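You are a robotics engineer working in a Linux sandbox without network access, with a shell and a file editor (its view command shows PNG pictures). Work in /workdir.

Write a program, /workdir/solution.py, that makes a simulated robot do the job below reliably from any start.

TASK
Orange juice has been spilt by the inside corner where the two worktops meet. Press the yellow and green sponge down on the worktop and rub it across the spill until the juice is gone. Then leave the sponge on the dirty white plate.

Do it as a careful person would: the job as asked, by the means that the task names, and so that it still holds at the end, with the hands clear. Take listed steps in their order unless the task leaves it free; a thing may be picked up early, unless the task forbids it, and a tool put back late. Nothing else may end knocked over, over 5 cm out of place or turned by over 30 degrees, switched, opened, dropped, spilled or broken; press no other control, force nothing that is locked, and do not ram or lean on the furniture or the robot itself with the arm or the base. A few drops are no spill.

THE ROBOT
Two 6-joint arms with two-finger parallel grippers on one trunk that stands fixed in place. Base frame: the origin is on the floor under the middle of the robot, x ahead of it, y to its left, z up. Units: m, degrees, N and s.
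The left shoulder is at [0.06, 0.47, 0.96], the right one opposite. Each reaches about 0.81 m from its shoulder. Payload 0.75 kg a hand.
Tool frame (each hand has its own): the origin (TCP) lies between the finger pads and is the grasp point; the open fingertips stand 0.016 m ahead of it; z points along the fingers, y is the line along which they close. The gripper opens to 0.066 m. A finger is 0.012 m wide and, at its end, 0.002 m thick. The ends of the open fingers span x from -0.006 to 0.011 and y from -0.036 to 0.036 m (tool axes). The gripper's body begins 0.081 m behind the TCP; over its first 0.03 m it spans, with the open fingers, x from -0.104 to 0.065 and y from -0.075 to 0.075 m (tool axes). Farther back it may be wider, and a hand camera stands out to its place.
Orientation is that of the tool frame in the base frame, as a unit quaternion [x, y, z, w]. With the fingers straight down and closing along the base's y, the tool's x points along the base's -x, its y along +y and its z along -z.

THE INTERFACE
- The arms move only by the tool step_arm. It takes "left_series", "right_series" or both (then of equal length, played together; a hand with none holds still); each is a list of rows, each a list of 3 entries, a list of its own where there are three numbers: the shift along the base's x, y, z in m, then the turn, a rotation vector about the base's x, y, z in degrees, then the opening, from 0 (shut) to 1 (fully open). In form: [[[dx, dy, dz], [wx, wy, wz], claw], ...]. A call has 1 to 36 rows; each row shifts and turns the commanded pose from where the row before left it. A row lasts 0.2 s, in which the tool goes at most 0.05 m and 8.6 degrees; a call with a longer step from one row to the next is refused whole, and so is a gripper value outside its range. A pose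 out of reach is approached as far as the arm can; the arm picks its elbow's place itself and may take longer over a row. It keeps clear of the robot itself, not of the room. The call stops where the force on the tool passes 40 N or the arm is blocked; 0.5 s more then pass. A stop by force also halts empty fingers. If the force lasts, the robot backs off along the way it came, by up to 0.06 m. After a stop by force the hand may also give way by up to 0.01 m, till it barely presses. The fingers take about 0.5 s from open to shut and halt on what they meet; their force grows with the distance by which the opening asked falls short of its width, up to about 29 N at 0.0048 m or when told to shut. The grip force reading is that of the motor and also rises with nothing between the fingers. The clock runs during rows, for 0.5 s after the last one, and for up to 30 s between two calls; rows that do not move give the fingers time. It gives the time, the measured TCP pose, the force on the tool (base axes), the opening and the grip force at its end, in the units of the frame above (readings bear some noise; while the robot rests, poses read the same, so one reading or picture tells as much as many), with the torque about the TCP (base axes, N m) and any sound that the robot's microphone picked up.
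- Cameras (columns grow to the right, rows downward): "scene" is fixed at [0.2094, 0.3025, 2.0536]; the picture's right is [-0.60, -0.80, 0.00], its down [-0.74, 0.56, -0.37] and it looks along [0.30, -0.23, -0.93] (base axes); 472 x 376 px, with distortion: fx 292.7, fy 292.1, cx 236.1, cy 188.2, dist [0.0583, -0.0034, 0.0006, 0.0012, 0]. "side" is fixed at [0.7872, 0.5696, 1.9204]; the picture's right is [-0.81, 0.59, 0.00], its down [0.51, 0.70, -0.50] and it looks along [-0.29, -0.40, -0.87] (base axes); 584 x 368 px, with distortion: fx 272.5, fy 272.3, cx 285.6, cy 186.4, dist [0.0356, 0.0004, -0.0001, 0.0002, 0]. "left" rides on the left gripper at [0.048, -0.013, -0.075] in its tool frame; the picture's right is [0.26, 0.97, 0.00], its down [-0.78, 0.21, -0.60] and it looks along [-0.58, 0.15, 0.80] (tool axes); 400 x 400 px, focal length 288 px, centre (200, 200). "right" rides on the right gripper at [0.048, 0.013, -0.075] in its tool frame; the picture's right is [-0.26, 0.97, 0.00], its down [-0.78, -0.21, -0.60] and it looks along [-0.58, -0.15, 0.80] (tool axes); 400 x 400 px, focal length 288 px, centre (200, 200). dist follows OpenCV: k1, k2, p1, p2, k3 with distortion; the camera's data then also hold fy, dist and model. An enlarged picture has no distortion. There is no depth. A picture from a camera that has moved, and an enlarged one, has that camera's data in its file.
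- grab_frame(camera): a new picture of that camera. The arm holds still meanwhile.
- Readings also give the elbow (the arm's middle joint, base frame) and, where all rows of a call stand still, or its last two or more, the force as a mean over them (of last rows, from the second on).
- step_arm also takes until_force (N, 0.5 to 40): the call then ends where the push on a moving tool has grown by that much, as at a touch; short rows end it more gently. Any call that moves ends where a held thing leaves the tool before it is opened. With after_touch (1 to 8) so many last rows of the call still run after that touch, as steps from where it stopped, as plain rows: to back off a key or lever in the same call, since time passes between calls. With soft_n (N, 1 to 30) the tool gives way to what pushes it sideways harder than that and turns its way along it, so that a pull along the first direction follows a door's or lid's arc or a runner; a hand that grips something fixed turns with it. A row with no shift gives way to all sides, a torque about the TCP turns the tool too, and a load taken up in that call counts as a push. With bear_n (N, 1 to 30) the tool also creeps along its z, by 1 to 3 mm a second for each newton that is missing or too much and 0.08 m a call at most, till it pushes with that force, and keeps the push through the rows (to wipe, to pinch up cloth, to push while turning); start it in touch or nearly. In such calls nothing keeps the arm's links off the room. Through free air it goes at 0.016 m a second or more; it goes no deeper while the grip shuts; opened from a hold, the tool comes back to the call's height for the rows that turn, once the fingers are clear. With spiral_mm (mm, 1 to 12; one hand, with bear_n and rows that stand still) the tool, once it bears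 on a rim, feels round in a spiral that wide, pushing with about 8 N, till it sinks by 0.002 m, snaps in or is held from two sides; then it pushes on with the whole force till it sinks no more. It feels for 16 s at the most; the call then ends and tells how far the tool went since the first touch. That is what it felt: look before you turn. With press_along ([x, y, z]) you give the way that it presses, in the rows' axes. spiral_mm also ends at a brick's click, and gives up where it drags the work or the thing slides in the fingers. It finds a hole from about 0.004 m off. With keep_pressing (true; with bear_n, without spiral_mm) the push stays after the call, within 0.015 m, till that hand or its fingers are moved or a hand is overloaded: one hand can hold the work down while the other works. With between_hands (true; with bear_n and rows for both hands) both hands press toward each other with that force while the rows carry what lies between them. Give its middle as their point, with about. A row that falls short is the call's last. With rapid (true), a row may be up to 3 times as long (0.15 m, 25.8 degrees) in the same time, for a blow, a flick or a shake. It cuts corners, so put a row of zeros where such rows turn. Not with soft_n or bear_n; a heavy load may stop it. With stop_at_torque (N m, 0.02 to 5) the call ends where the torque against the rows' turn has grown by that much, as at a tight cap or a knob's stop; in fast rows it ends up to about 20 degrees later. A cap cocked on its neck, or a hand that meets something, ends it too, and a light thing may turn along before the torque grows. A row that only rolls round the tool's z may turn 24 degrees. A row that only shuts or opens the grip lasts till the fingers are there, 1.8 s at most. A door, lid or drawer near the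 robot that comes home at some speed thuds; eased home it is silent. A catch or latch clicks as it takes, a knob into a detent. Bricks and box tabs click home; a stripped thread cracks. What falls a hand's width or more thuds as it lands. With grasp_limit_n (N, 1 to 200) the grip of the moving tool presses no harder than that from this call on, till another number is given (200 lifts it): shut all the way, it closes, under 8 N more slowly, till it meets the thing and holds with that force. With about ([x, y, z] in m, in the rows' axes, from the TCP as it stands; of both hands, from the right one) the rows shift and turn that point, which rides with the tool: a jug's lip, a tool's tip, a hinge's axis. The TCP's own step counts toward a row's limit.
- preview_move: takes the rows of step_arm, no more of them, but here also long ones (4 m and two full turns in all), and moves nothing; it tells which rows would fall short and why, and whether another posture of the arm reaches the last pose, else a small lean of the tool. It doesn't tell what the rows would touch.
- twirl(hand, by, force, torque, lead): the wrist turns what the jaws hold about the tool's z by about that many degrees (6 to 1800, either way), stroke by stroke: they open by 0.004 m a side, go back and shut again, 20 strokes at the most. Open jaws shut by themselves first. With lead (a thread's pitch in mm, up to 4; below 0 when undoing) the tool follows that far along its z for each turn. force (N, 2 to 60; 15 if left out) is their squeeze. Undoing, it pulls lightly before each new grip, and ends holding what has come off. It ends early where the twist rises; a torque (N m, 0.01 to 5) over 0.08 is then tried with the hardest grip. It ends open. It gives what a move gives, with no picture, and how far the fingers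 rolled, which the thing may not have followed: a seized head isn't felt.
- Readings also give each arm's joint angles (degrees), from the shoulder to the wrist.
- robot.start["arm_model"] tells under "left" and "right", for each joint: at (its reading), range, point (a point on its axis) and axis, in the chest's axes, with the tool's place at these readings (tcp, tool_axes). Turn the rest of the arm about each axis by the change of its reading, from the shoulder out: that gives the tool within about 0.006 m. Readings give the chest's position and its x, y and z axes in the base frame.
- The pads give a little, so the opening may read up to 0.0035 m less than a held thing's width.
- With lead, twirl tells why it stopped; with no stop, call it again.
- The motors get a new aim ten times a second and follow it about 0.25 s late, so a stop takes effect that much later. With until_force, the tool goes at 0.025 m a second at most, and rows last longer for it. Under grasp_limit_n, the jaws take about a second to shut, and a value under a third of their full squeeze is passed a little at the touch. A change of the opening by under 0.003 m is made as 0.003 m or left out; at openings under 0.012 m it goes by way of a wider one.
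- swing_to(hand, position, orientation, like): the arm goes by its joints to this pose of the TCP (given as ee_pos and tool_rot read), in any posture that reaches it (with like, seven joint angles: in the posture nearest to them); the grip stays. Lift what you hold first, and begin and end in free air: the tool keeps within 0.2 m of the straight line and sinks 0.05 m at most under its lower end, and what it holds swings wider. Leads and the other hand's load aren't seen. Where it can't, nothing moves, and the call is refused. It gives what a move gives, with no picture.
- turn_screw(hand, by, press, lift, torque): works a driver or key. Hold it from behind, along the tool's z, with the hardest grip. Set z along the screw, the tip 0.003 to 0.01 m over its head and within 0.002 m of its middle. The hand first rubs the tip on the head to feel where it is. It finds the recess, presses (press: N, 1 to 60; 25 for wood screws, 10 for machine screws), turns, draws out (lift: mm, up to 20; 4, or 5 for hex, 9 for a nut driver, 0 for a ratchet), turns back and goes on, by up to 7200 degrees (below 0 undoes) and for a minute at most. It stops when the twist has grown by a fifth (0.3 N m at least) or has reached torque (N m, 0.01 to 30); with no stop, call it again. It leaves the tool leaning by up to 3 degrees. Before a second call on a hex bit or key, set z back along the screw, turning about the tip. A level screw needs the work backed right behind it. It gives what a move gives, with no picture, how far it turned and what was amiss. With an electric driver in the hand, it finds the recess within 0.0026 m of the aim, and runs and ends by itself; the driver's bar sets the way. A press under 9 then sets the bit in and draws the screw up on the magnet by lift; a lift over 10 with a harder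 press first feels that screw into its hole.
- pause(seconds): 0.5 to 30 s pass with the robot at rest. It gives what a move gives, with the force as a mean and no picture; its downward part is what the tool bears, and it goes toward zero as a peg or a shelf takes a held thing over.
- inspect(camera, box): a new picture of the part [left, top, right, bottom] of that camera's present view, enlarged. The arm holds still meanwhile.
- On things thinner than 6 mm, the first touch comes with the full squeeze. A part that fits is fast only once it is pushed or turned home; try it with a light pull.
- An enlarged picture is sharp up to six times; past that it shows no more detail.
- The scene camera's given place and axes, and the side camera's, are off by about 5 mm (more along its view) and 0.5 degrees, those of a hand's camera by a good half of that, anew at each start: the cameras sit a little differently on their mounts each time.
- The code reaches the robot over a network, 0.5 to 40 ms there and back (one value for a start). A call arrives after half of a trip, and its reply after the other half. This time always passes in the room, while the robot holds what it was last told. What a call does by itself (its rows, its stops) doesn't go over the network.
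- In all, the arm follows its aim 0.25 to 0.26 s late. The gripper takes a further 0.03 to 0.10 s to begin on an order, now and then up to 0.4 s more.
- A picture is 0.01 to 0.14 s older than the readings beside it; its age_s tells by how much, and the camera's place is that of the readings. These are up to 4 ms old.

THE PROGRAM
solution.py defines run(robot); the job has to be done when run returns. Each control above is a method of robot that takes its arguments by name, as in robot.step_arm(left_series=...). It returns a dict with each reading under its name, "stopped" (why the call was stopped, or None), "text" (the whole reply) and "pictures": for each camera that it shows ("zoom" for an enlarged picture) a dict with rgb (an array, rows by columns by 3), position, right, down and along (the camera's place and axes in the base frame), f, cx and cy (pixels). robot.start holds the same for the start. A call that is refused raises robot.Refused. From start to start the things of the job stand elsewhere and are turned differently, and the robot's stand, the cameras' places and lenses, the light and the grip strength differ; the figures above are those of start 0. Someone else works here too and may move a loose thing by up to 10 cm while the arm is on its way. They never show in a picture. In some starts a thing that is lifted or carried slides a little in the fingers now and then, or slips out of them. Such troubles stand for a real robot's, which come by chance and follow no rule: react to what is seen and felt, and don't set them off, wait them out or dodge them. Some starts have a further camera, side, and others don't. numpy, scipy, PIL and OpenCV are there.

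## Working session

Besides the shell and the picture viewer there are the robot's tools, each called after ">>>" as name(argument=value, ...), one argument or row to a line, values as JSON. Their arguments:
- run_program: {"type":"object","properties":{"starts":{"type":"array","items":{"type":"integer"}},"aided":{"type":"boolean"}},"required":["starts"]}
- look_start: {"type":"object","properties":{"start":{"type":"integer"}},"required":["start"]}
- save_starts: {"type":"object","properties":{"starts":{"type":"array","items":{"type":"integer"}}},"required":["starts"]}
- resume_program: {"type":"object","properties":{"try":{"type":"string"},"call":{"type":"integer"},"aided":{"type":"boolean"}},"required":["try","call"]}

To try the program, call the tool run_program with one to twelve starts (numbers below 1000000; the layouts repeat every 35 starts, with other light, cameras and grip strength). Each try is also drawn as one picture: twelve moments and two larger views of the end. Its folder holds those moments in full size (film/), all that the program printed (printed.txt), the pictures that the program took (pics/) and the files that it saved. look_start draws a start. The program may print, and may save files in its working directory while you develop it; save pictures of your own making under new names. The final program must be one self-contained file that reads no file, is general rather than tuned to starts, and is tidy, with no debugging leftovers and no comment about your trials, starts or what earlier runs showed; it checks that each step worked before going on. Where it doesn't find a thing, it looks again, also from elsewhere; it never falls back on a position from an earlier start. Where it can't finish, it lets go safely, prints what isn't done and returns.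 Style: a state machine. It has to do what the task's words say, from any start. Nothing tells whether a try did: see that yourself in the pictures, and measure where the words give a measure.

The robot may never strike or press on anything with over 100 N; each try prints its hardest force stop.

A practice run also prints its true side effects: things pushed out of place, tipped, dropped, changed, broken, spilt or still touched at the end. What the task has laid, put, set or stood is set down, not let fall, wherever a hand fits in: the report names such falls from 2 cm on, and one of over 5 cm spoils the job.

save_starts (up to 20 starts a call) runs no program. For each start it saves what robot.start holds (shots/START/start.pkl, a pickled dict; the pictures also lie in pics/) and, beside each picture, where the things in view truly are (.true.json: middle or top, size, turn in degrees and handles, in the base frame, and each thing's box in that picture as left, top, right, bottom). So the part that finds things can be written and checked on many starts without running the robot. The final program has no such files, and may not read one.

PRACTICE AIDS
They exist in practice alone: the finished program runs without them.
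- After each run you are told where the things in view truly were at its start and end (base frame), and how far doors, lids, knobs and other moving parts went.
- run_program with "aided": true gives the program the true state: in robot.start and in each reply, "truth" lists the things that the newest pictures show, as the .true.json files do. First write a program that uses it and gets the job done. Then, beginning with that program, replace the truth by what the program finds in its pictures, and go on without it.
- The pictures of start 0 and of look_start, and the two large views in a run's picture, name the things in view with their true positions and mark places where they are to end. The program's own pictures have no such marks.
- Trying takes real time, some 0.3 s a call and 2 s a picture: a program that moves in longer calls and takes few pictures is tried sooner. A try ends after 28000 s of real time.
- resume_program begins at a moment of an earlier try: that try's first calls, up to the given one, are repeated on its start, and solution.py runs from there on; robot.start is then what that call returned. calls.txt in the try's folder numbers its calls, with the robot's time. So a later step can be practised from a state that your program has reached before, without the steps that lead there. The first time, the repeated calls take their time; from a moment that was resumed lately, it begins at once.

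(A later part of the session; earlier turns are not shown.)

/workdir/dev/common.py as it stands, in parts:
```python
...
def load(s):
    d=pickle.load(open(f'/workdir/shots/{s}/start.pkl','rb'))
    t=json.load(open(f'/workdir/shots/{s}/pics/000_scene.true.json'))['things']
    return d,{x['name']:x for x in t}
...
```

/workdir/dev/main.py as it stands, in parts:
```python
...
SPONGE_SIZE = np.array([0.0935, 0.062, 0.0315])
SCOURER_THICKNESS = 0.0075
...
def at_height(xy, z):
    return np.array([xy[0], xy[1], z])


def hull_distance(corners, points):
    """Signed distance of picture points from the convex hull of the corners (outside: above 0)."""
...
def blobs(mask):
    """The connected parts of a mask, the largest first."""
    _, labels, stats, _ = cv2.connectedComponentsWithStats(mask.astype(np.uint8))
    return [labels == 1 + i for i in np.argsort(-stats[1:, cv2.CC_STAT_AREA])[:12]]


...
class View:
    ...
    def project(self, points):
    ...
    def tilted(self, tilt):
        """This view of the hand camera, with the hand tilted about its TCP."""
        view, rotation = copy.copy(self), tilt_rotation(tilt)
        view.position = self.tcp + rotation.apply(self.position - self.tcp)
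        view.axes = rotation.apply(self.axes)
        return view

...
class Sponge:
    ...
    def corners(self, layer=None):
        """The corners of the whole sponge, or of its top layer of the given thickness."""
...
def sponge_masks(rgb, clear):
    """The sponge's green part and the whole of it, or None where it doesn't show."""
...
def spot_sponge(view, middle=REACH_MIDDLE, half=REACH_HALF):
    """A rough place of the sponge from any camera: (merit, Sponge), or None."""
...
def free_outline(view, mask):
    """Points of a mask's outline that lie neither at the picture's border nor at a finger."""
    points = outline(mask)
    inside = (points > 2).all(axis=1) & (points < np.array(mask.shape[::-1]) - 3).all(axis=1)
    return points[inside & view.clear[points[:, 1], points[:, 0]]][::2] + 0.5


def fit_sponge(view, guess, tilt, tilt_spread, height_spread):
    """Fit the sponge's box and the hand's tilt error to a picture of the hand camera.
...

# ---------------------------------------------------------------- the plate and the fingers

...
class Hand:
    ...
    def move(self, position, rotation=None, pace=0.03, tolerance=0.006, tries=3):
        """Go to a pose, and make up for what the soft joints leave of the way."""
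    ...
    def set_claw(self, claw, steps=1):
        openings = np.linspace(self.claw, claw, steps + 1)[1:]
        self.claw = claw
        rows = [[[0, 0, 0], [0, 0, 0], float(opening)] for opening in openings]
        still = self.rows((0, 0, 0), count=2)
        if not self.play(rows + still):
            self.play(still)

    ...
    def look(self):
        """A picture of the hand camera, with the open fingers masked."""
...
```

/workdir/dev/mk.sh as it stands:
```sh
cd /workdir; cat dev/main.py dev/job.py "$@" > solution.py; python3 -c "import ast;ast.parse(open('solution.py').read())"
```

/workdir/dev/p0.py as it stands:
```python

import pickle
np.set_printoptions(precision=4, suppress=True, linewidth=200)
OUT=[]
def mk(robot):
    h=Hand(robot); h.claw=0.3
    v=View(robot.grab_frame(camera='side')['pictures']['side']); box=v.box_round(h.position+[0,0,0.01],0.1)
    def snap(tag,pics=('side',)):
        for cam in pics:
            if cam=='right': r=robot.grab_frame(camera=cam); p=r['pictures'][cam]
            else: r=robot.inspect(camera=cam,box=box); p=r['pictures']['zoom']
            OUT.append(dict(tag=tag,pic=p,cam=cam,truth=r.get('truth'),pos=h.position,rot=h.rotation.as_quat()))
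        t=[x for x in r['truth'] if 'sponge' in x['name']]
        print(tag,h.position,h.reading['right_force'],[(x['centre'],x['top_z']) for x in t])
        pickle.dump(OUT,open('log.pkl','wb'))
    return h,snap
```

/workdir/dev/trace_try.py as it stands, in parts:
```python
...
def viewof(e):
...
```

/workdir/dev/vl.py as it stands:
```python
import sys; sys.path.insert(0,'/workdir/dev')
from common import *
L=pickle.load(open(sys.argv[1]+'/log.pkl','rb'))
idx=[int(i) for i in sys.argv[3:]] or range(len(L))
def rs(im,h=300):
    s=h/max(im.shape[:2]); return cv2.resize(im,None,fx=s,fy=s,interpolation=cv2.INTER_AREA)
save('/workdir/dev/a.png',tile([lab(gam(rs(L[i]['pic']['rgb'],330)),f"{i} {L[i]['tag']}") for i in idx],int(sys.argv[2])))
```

View /workdir/dev/a.png

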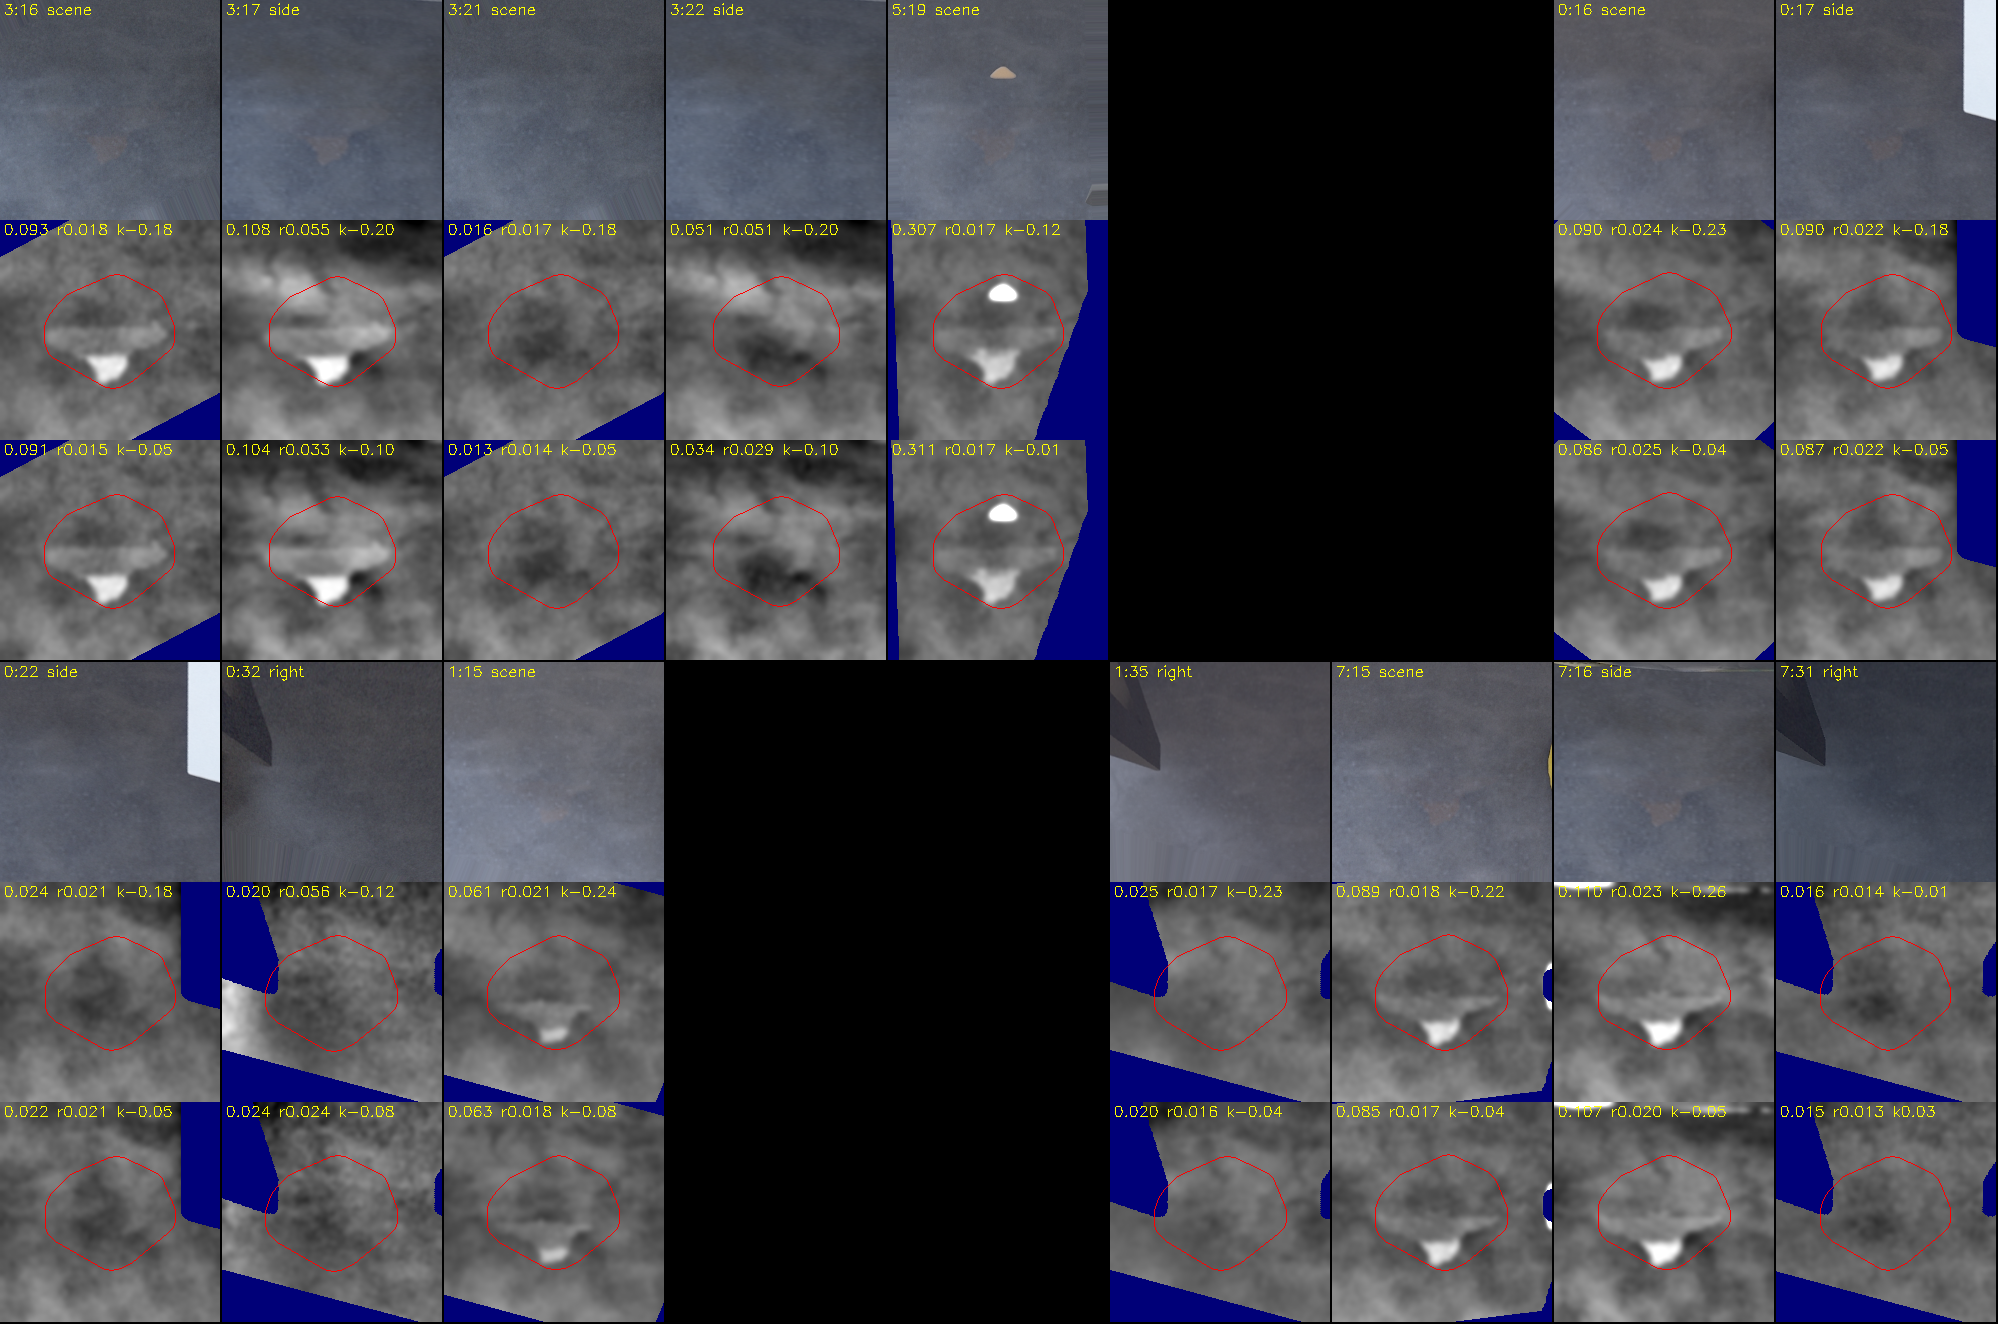

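```bash
cd /workdir; cat > dev/fit2.py <<'E'
import sys; sys.path.insert(0,'/workdir/dev')
from trace_try import *
import main as M
np.set_printoptions(precision=1, suppress=True, linewidth=200)
def fit2(view, guess, tilt, tilt_spread, height_spread):
    masks = sponge_masks(view.rgb, view.clear)
    if masks is None: return None
    green, whole = masks
    green_up = guess.size[2] == SPONGE_SIZE[2] and green.sum() > 0.55 * whole.sum()
    layer = SCOURER_THICKNESS if green_up else None
    points = free_outline(view, blobs(green)[0] if green_up else whole)
    if len(points) < 30: return None
    pixel = np.linalg.norm(guess.middle - view.position) / view.focal[0]
    def sponge_of(p): return Sponge(guess.middle + p[:3] / 1000, guess.heading + p[3], guess.size)
    def misses(p):
        return pixel*(hull_distance(view.tilted(tilt + p[4:]).project(sponge_of(p).corners(layer)), points) + 0.5)
    def residuals(p):
        misfits = misses(p) / 0.002
        priors = [p[:2] / 50, [p[2] / 1000 / height_spread, p[3] / 50], p[4:] / tilt_spread]
        return np.concatenate([misfits / np.sqrt(1 + np.abs(misfits)), *priors])
    limits = np.array([60, 60, 25, 40, 20, 20])
    p = least_squares(residuals, np.zeros(6), bounds=(-limits, limits), max_nfev=60).x
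    return np.abs(misses(p)).mean(), sponge_of(p), tilt + p[4:]
if __name__=='__main__':
  for r in sys.argv[1:]:
    L=pickle.load(open(f'runs/{r}/log.pkl','rb')); print(r)
    st={}
    for i,e in enumerate(L[:45]):
        if not e['tag'].startswith('align'): st={}; continue
        v=viewof(dict(e,tilt=np.zeros(2))); T=[x for x in e['truth'] if 'sponge' in x['name']]
        if not T: continue
        T=np.array(T[0]['centre']); line=f"  {i:2d} z{e['pos'][2]:.3f}"
        for name,f in (('old',M.fit_sponge),('new',fit2)):
            if name not in st:
                g=spot_sponge(v.tilted(e['tilt']),T,0.16)
                if g is None: continue
                res=f(v,g[1],e['tilt'],4.0,0.005)
            else: res=f(v,*st[name],1.5,0.004)
            if res is None: continue
            st[name]=res[1:]
            line+=f" | {name} m{res[0]*1000:.2f} {1000*(res[1].middle-T)} h{res[1].heading:.1f} t{res[2]}"
        print(line)
E
python3 dev/fit2.py 008_start0 008_start1 008_start3 008_start5 008_start6 008_start7 011_start15
```

```text
008_start0
   7 z1.032 | old m0.51 [ 3.4 -0.4 -0.7] h-3.3 t[-2.2 -1.9] | new m0.49 [ 3.4 -0.1 -0.7] h-3.3 t[-2.1 -1.9]
   8 z0.983 | old m0.49 [ 1.7 -0.7 -2.1] h-3.8 t[-2.2 -1.4] | new m0.47 [ 1.7 -0.5 -2. ] h-3.8 t[-2.1 -1.4]
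   9 z0.963 | old m0.50 [ 0.8 -0.4 -2.5] h-4.0 t[-2.2 -0.8] | new m0.48 [ 0.8 -0.3 -2.5] h-4.0 t[-2.  -0.8]
  10 z0.957 | old m0.50 [ 1.1 -0.4 -2.4] h-4.0 t[-1.9 -0.8] | new m0.50 [ 1.2 -0.4 -2.4] h-4.0 t[-1.9 -0.8]
  38 z1.036 | old m0.49 [ 3.4 -0.5 -0.6] h-8.4 t[-2.4 -2. ] | new m0.45 [ 3.4 -0.2 -0.2] h-8.4 t[-2.3 -2.1]
  39 z0.986 | old m0.49 [ 1.3 -0.7 -2.2] h-8.9 t[-2.4 -1.3] | new m0.46 [ 1.2 -0.5 -2.2] h-8.9 t[-2.3 -1.4]
  40 z0.965 | old m0.51 [-0.1 -0.5 -2.7] h-9.1 t[-2.1 -0.5] | new m0.49 [-0.3 -0.4 -2.6] h-9.1 t[-2.  -0.5]
  41 z0.958 | old m0.61 [-0.7 -1.1 -2.7] h-9.1 t[-1.7  0.1] | new m0.61 [ 0.6 -1.1 -2.9] h-9.1 t[-1.6 -0.5]
008_start1
   6 z1.036 | old m0.53 [4.7 1.6 3.9] h-3.8 t[-0.5  1.4] | new m0.49 [4.4 1.9 4.8] h-3.8 t[-0.4  1.2]
   7 z0.996 | old m0.49 [2.4 2.  2.1] h-3.7 t[-0.6  2.1] | new m0.47 [2.3 2.1 2.7] h-3.7 t[-0.6  1.8]
   8 z0.966 | old m0.52 [1.  2.  1.1] h-3.6 t[-0.7  2.7] | new m0.51 [0.8 2.  1.2] h-3.6 t[-0.7  2.6]
   9 z0.960 | old m0.59 [-0.7  2.5  2.1] h-3.5 t[-1.   3.5] | new m0.59 [-0.5  2.5  2. ] h-3.5 t[-0.9  3.4]
008_start3
   6 z1.033 | old m0.51 [ 2.8 -2.4  1.9] h-7.7 t[-4.9 -2.3] | new m0.49 [ 2.6 -2.3  2.6] h-7.7 t[-4.9 -2.5]
   7 z0.995 | old m0.51 [ 2.5 -2.1 -0.3] h-8.3 t[-5.2 -1.6] | new m0.50 [ 2.5 -1.9  0. ] h-8.4 t[-5.1 -1.8]
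   8 z0.962 | old m0.53 [ 1.6 -1.1 -0.6] h-8.9 t[-5.3 -0.9] | new m0.52 [ 1.7 -0.9 -0.6] h-8.8 t[-5.  -0.8]
   9 z0.960 | old m0.49 [ 2.3 -0.  -1.1] h-9.0 t[-5.1 -0.6] | new m0.49 [ 2.3  0.1 -1.2] h-9.0 t[-5.  -0.6]
  10 z0.956 | old m0.50 [ 1.2  0.1 -1.1] h-8.9 t[-5.  -0.5] | new m0.50 [ 0.8  0.2 -1. ] h-8.9 t[-5.  -0.3]
008_start5
   6 z1.034 | old m0.48 [ 4.   1.8 -1.4] h2.6 t[ 3.9 -2. ] | new m0.48 [ 4.   1.2 -1.2] h2.7 t[ 3.5 -2.1]
   7 z1.159 | old m1.75 [21.8 41.5 -5.8] h4.1 t[ 5.8 -2.8] | new m0.69 [18.2 37.7 -4. ] h3.7 t[ 5.6 -2.6]
  10 z1.042 | old m0.48 [ 5.4  1.9 -0.2] h2.3 t[ 4.3 -2.1] | new m0.48 [5.4 1.4 0.1] h2.3 t[ 4.  -2.2]
  11 z0.986 | old m0.46 [ 4.4  1.4 -1.1] h2.9 t[ 4.6 -1.7] | new m0.47 [ 4.4  1.2 -0.9] h2.8 t[ 4.4 -1.8]
  12 z0.965 | old m0.50 [ 3.6 -0.4 -2. ] h3.0 t[ 4.5 -1.4] | new m0.48 [ 3.5 -0.3 -2. ] h3.0 t[ 4.6 -1.3]
  13 z0.958 | old m0.52 [ 3.7 -1.  -2.2] h3.0 t[ 4.6 -1.3] | new m0.51 [ 3.2 -1.  -2.2] h3.0 t[ 4.6 -1.1]
008_start6
   6 z1.036 | old m0.51 [10.1 -2.8  1.7] h1.1 t[ 7.  -1.1] | new m0.49 [ 9.8 -3.3  2.6] h1.1 t[ 6.7 -1.3]
   7 z0.995 | old m0.48 [ 8.1 -1.9  0.8] h2.4 t[ 7.3 -0.5] | new m0.47 [ 8.  -2.2  1.3] h2.4 t[ 7.1 -0.7]
   8 z0.964 | old m0.49 [ 5.4 -2.3 -0.3] h3.1 t[ 7.  -0.1] | new m0.47 [ 5.3 -2.1 -0.3] h3.2 t[ 7.2 -0. ]
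   9 z0.958 | old m0.49 [ 4.8 -3.  -0.9] h3.3 t[7.3 0.1] | new m0.48 [ 4.3 -3.  -0.8] h3.3 t[7.3 0.3]
  21 z1.035 | old m2.15 [-20.9  17.4  -5.3] h-89.4 t[ 6.1 -2. ] | new m0.57 [-17.9  16.1  -1.2] h-89.6 t[ 6.9 -3.5]
  24 z1.038 | old m2.15 [-17.1  18.3  -6.5] h-89.3 t[ 5.8 -3.5] | new m0.60 [-17.6  17.   -2.1] h-89.7 t[ 6.7 -3.5]
  27 z1.037 | old m2.19 [-19.5  16.9  -4. ] h-89.3 t[ 6.3 -2.7] | new m0.61 [-16.5  15.6   0.2] h-89.4 t[ 7.2 -4.2]
  30 z1.039 | old m2.15 [-17.   18.3  -6.4] h-89.3 t[ 5.8 -3.5] | new m0.60 [-16.8  16.9  -1.8] h-89.6 t[ 6.8 -3.8]
  33 z1.037 | old m2.21 [-18.9  17.5  -3.8] h-89.4 t[ 6.4 -2.9] | new m0.65 [-16.1  15.9   0.5] h-89.5 t[ 7.3 -4.4]
  36 z1.040 | old m2.08 [-16.8  18.   -6.4] h-89.4 t[ 5.9 -3.6] | new m0.56 [-16.7  16.8  -2. ] h-89.6 t[ 6.8 -3.9]
  39 z1.040 | old m2.17 [-19.9  17.7  -4.5] h-89.2 t[ 6.4 -2.5] | new m0.60 [-17.6  16.3  -0. ] h-89.5 t[ 7.4 -3.8]
  42 z1.039 | old m2.17 [-16.3  18.4  -5.4] h-89.4 t[ 6.1 -4. ] | new m0.59 [-17.2  17.   -1.4] h-89.5 t[ 7.  -3.8]
008_start7
   6 z1.033 | old m0.52 [4.5 0.1 0.2] h-2.4 t[-0.6 -2.1] | new m0.49 [ 4.1 -0.1  1.2] h-2.3 t[-0.7 -2.3]
   7 z0.990 | old m0.51 [ 3.  -0.3 -0.7] h-2.6 t[-0.2 -1.7] | new m0.53 [ 2.9 -0.5 -0.2] h-2.6 t[-0.4 -1.9]
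   8 z0.965 | old m0.52 [ 1.6 -0.3 -1.9] h-2.5 t[-0.2 -1. ] | new m0.51 [ 1.5 -0.3 -1.7] h-2.5 t[-0.2 -1. ]
   9 z0.958 | old m0.52 [ 2.1 -0.1 -2.1] h-2.6 t[-0.1 -1.1] | new m0.51 [ 2.1 -0.1 -2.2] h-2.6 t[-0.1 -1.1]
011_start15
   6 z1.031 | old m0.49 [ 4.3 -5.6 -0.9] h-4.8 t[-1.2 -3.5] | new m0.48 [ 4.2 -6.  -0.5] h-4.8 t[-1.4 -3.6]
   7 z0.985 | old m0.49 [ 2.  -3.7 -2.6] h-5.1 t[-1.1 -3. ] | new m0.48 [ 2.  -3.9 -2.4] h-5.1 t[-1.3 -3. ]
   8 z0.965 | old m0.55 [ 1.2 -2.2 -3.4] h-5.4 t[-1.1 -2.3] | new m0.54 [ 1.  -2.2 -3.3] h-5.3 t[-1.1 -2.3]
   9 z0.957 | old m0.51 [ 1.5 -2.1 -3.6] h-5.4 t[-1.  -2.3] | new m0.50 [ 1.5 -2.2 -3.6] h-5.3 t[-1.  -2.3]
```

```bash
cd /workdir; python3 - <<'E'
s=open('dev/main.py').read()
a=s.index("    green, whole = masks\n    edges = [(None")
b=s.index("# ---------------------------------------------------------------- the plate and the fingers")
s=s[:a]+'''    green, whole = masks
    green_up = guess.size[2] == SPONGE_SIZE[2] and green.sum() > 0.55 * whole.sum()
    layer = SCOURER_THICKNESS if green_up else None
    points = free_outline(view, blobs(green)[0] if green_up else whole)
    if len(points) < 30:
        return None
    pixel = np.linalg.norm(guess.middle - view.position) / view.focal[0]

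    def sponge_of(p):
        return Sponge(guess.middle + p[:3] / 1000, guess.heading + p[3], guess.size)

    def misses(p):
        corners = view.tilted(tilt + p[4:]).project(sponge_of(p).corners(layer))
        return pixel * (hull_distance(corners, points) + 0.5)

    def residuals(p):
        misfits = misses(p) / 0.002
        priors = [p[:2] / 50, [p[2] / 1000 / height_spread, p[3] / 50], p[4:] / tilt_spread]
        return np.concatenate([misfits / np.sqrt(1 + np.abs(misfits)), *priors])

    limits = np.array([60, 60, 25, 40, 20, 20])
    p = least_squares(residuals, np.zeros(6), bounds=(-limits, limits), max_nfev=60).x
    return np.abs(misses(p)).mean(), sponge_of(p), tilt + p[4:]


'''+s[b:]
open('dev/main.py','w').write(s)
E
cat > dev/p1.py <<'E'
def run(robot):
    h,snap=mk(robot); h.mount=np.array([-0.0041,0.0006,0.0047]); h.tilt=np.array([-1.9,-0.8])
    rest=h.position; rot=h.rotation
    h.set_claw(1.0,steps=5)
    g=Sponge(at_height(rest,rest[2]-0.0102),0,SPONGE_SIZE)
    def fit(tag):
        f=fit_sponge(h.look(),g,h.tilt,6,0.004)
        print('fit',tag,None if f is None else (round(f[0]*1000,2),f[1].middle,f[1].heading,f[2]))
    fit('open')
    h.move(rest+[0,0,0.034],pace=0.01,tolerance=0.004); snap('up'); fit('up')
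    s=1
    h.claw=0.7
    roll=Rotation.from_rotvec([s*28,0,0],degrees=True)
    h.move(rest+[0,s*0.004,0.030],roll*rot,tolerance=0.004,tries=2); snap('roll',('side','right'))
    h.move(rest+[0,s*0.004,0.06],pace=0.01,tolerance=0.006,tries=2); snap('rise')
    h.claw=1.0
    h.move(rest+[0,0,0.05],rot,pace=0.01,tolerance=0.006,tries=2); snap('back',('side','right')); fit('back')
E
cat dev/main.py dev/p0.py dev/p1.py > solution.py
```

```text
(no output)
```

>>> resume_program(
  try="runs/008_start0",
  call=87,
  aided=true,
)

```text
start 0: the program ran to its end; ended at 136 s after 20 calls; force stops 0; side effects: none; picture: runs/012_start0/film.png
truly, at the start (base frame, m): scouring sponge middle [0.47, -0.41, 0.916]; side plate middle [0.421, -0.216, 0.91], turned -93.0 degrees; dish rack middle [0.654, 0.132, 0.943], turned -90.0 degrees
truly, at the end (base frame, m): scouring sponge middle [0.5, -0.197, 0.928]; side plate middle [0.475, -0.243, 0.91], turned -92.0 degrees; toaster middle [0.682, -0.395, 0.993], turned -90.0 degrees; toaster lever middle [0.682, -0.446, 1.011], slid to -0.0 (shut 0.0, open 0.056); waste knob middle [0.449, 0.451, 0.91], turned to 70.0 degrees (shut 0.0, open 70.0); dish rack middle [0.654, 0.132, 0.943], turned -90.0 degrees
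truly, parts that move: toaster lever slides from 0 (shut) to 56 (open) mm: -0 at the start, -0 to -0 on the way, -0 at the end; waste knob turns from 0 (shut) to 70 (open) degrees: 70 at the start, 70 to 70 on the way, 70 at the end
fit open (np.float64(2.63), array([ 0.4879, -0.2425,  0.9152]), np.float64(1.0634106070074922), array([-1.3405, -3.2932]))
up [ 0.4813 -0.2393  0.9663] [0.1, -0.3, -9.0] [([0.477, -0.23, 0.932], 0.958)]
fit up (np.float64(1.98), array([ 0.4917, -0.2459,  0.9244]), np.float64(-6.154870087324006), array([-17.4016,  -2.9954]))
roll [ 0.4805 -0.2361  0.9662] [13.9, 5.8, 2.2] [([0.473, -0.224, 0.936], 0.966)]
rise [ 0.4798 -0.2376  0.9916] [3.2, 1.2, -6.5] [([0.475, -0.22, 0.957], 0.995)]
back [ 0.4803 -0.2415  0.9819] [-15.0, -10.8, -4.8] [([0.5, -0.197, 0.928], 0.949)]
fit back (np.float64(15.45), array([ 0.4873, -0.2529,  0.9221]), np.float64(6.4351909885672205), array([-1.0858,  2.5524]))
```

```bash
cd /workdir; python3 dev/vl.py runs/012_start0 6
```

```text
(no output)
```

View /workdir/dev/a.png

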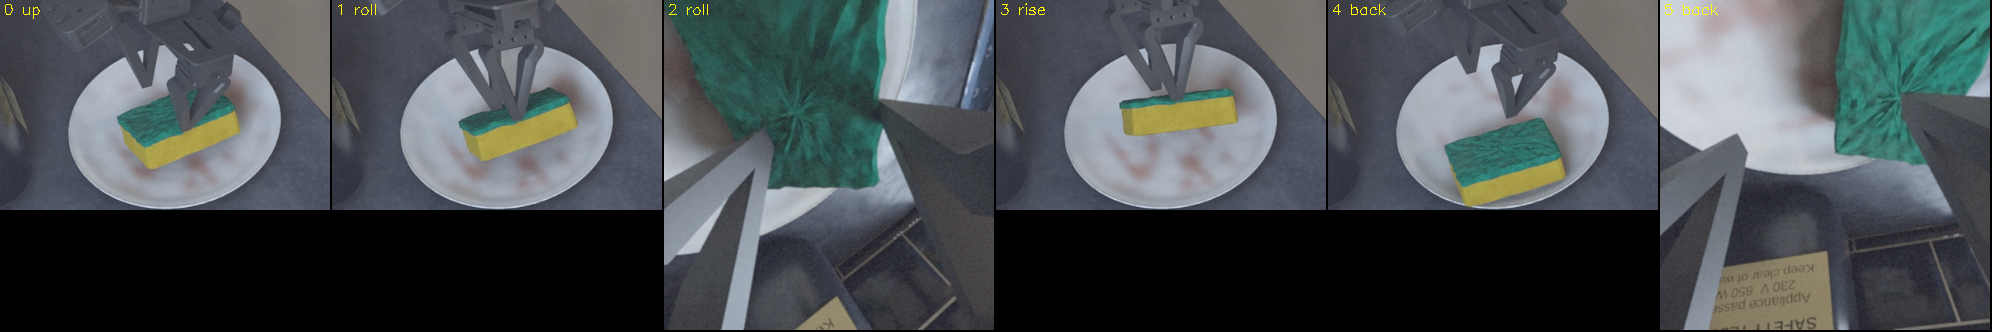

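```bash
cd /workdir; cat > dev/p1.py <<'E'
def run(robot):
    h,snap=mk(robot); h.mount=np.array([-0.0041,0.0006,0.0047]); h.tilt=np.array([-1.9,-0.8])
    rest=h.position; rot=h.rotation
    h.set_claw(1.0,steps=5); snap('open',('right',))
    g=Sponge(at_height(rest,rest[2]-0.0102),0,SPONGE_SIZE)
    def fit(tag):
        f=fit_sponge(h.look(),g,h.tilt,6,0.004)
        print('fit',tag,None if f is None else (round(f[0]*1000,2),f[1].middle,f[1].heading,f[2]))
    h.move(rest+[0,0,0.034],pace=0.01,tolerance=0.004); snap('up',('side','right'))
    s=1
    h.claw=0.6
    roll=Rotation.from_rotvec([s*30,0,0],degrees=True)
    h.move(rest+[0,s*0.006,0.032],roll*rot,tolerance=0.004,tries=1); snap('roll')
    h.move(rest+[0,s*0.006,0.023],roll*rot,pace=0.005,tolerance=0.002,tries=3); snap('press',('side','right'))
    h.move(rest+[0,s*0.006,0.045],pace=0.01,tolerance=0.006,tries=2); snap('rise')
    h.claw=1.0
    h.move(rest+[0,0,0.045],rot,pace=0.01,tolerance=0.006,tries=2); snap('back',('side','right')); fit('back')
E
cat dev/main.py dev/p0.py dev/p1.py > solution.py
```

```text
(no output)
```

>>> resume_program(
  try="runs/008_start0",
  call=87,
  aided=true,
)

```text
start 0: the program ran to its end; ended at 138 s after 22 calls; force stops 0; side effects: none; picture: runs/013_start0/film.png
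truly, at the start (base frame, m): scouring sponge middle [0.47, -0.41, 0.916]; side plate middle [0.421, -0.216, 0.91], turned -93.0 degrees; dish rack middle [0.654, 0.132, 0.943], turned -90.0 degrees
truly, at the end (base frame, m): scouring sponge middle [0.476, -0.257, 0.922]; side plate middle [0.475, -0.243, 0.91], turned -92.0 degrees; toaster middle [0.682, -0.395, 0.993], turned -90.0 degrees; toaster lever middle [0.682, -0.446, 1.011], slid to -0.0 (shut 0.0, open 0.056); waste knob middle [0.449, 0.451, 0.91], turned to 70.0 degrees (shut 0.0, open 70.0); dish rack middle [0.654, 0.132, 0.943], turned -90.0 degrees
truly, parts that move: toaster lever slides from 0 (shut) to 56 (open) mm: -0 at the start, -0 to -0 on the way, -0 at the end; waste knob turns from 0 (shut) to 70 (open) degrees: 70 at the start, 70 to 70 on the way, 70 at the end
open [ 0.4795 -0.2408  0.9315] [5.2, 3.9, 2.8] [([0.475, -0.238, 0.922], 0.938)]
up [ 0.4797 -0.2397  0.9626] [-1.0, -0.5, -9.0] [([0.475, -0.232, 0.931], 0.955)]
roll [ 0.4823 -0.2331  0.9696] [16.1, 7.3, -1.1] [([0.477, -0.245, 0.922], 0.938)]
press [ 0.4796 -0.236   0.9578] [-9.4, -3.9, 2.0] [([0.476, -0.246, 0.922], 0.938)]
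rise [ 0.4797 -0.2347  0.9666] [0.6, -0.3, -8.7] [([0.475, -0.248, 0.922], 0.938)]
back [ 0.4812 -0.2406  0.9802] [-2.2, -2.6, 3.7] [([0.476, -0.257, 0.922], 0.938)]
fit back (np.float64(0.48), array([ 0.4747, -0.2591,  0.9192]), np.float64(-3.232611243303847), array([-1.5189, -0.8827]))
```

```bash
cd /workdir; python3 dev/vl.py runs/013_start0 5
```

```text
(no output)
```

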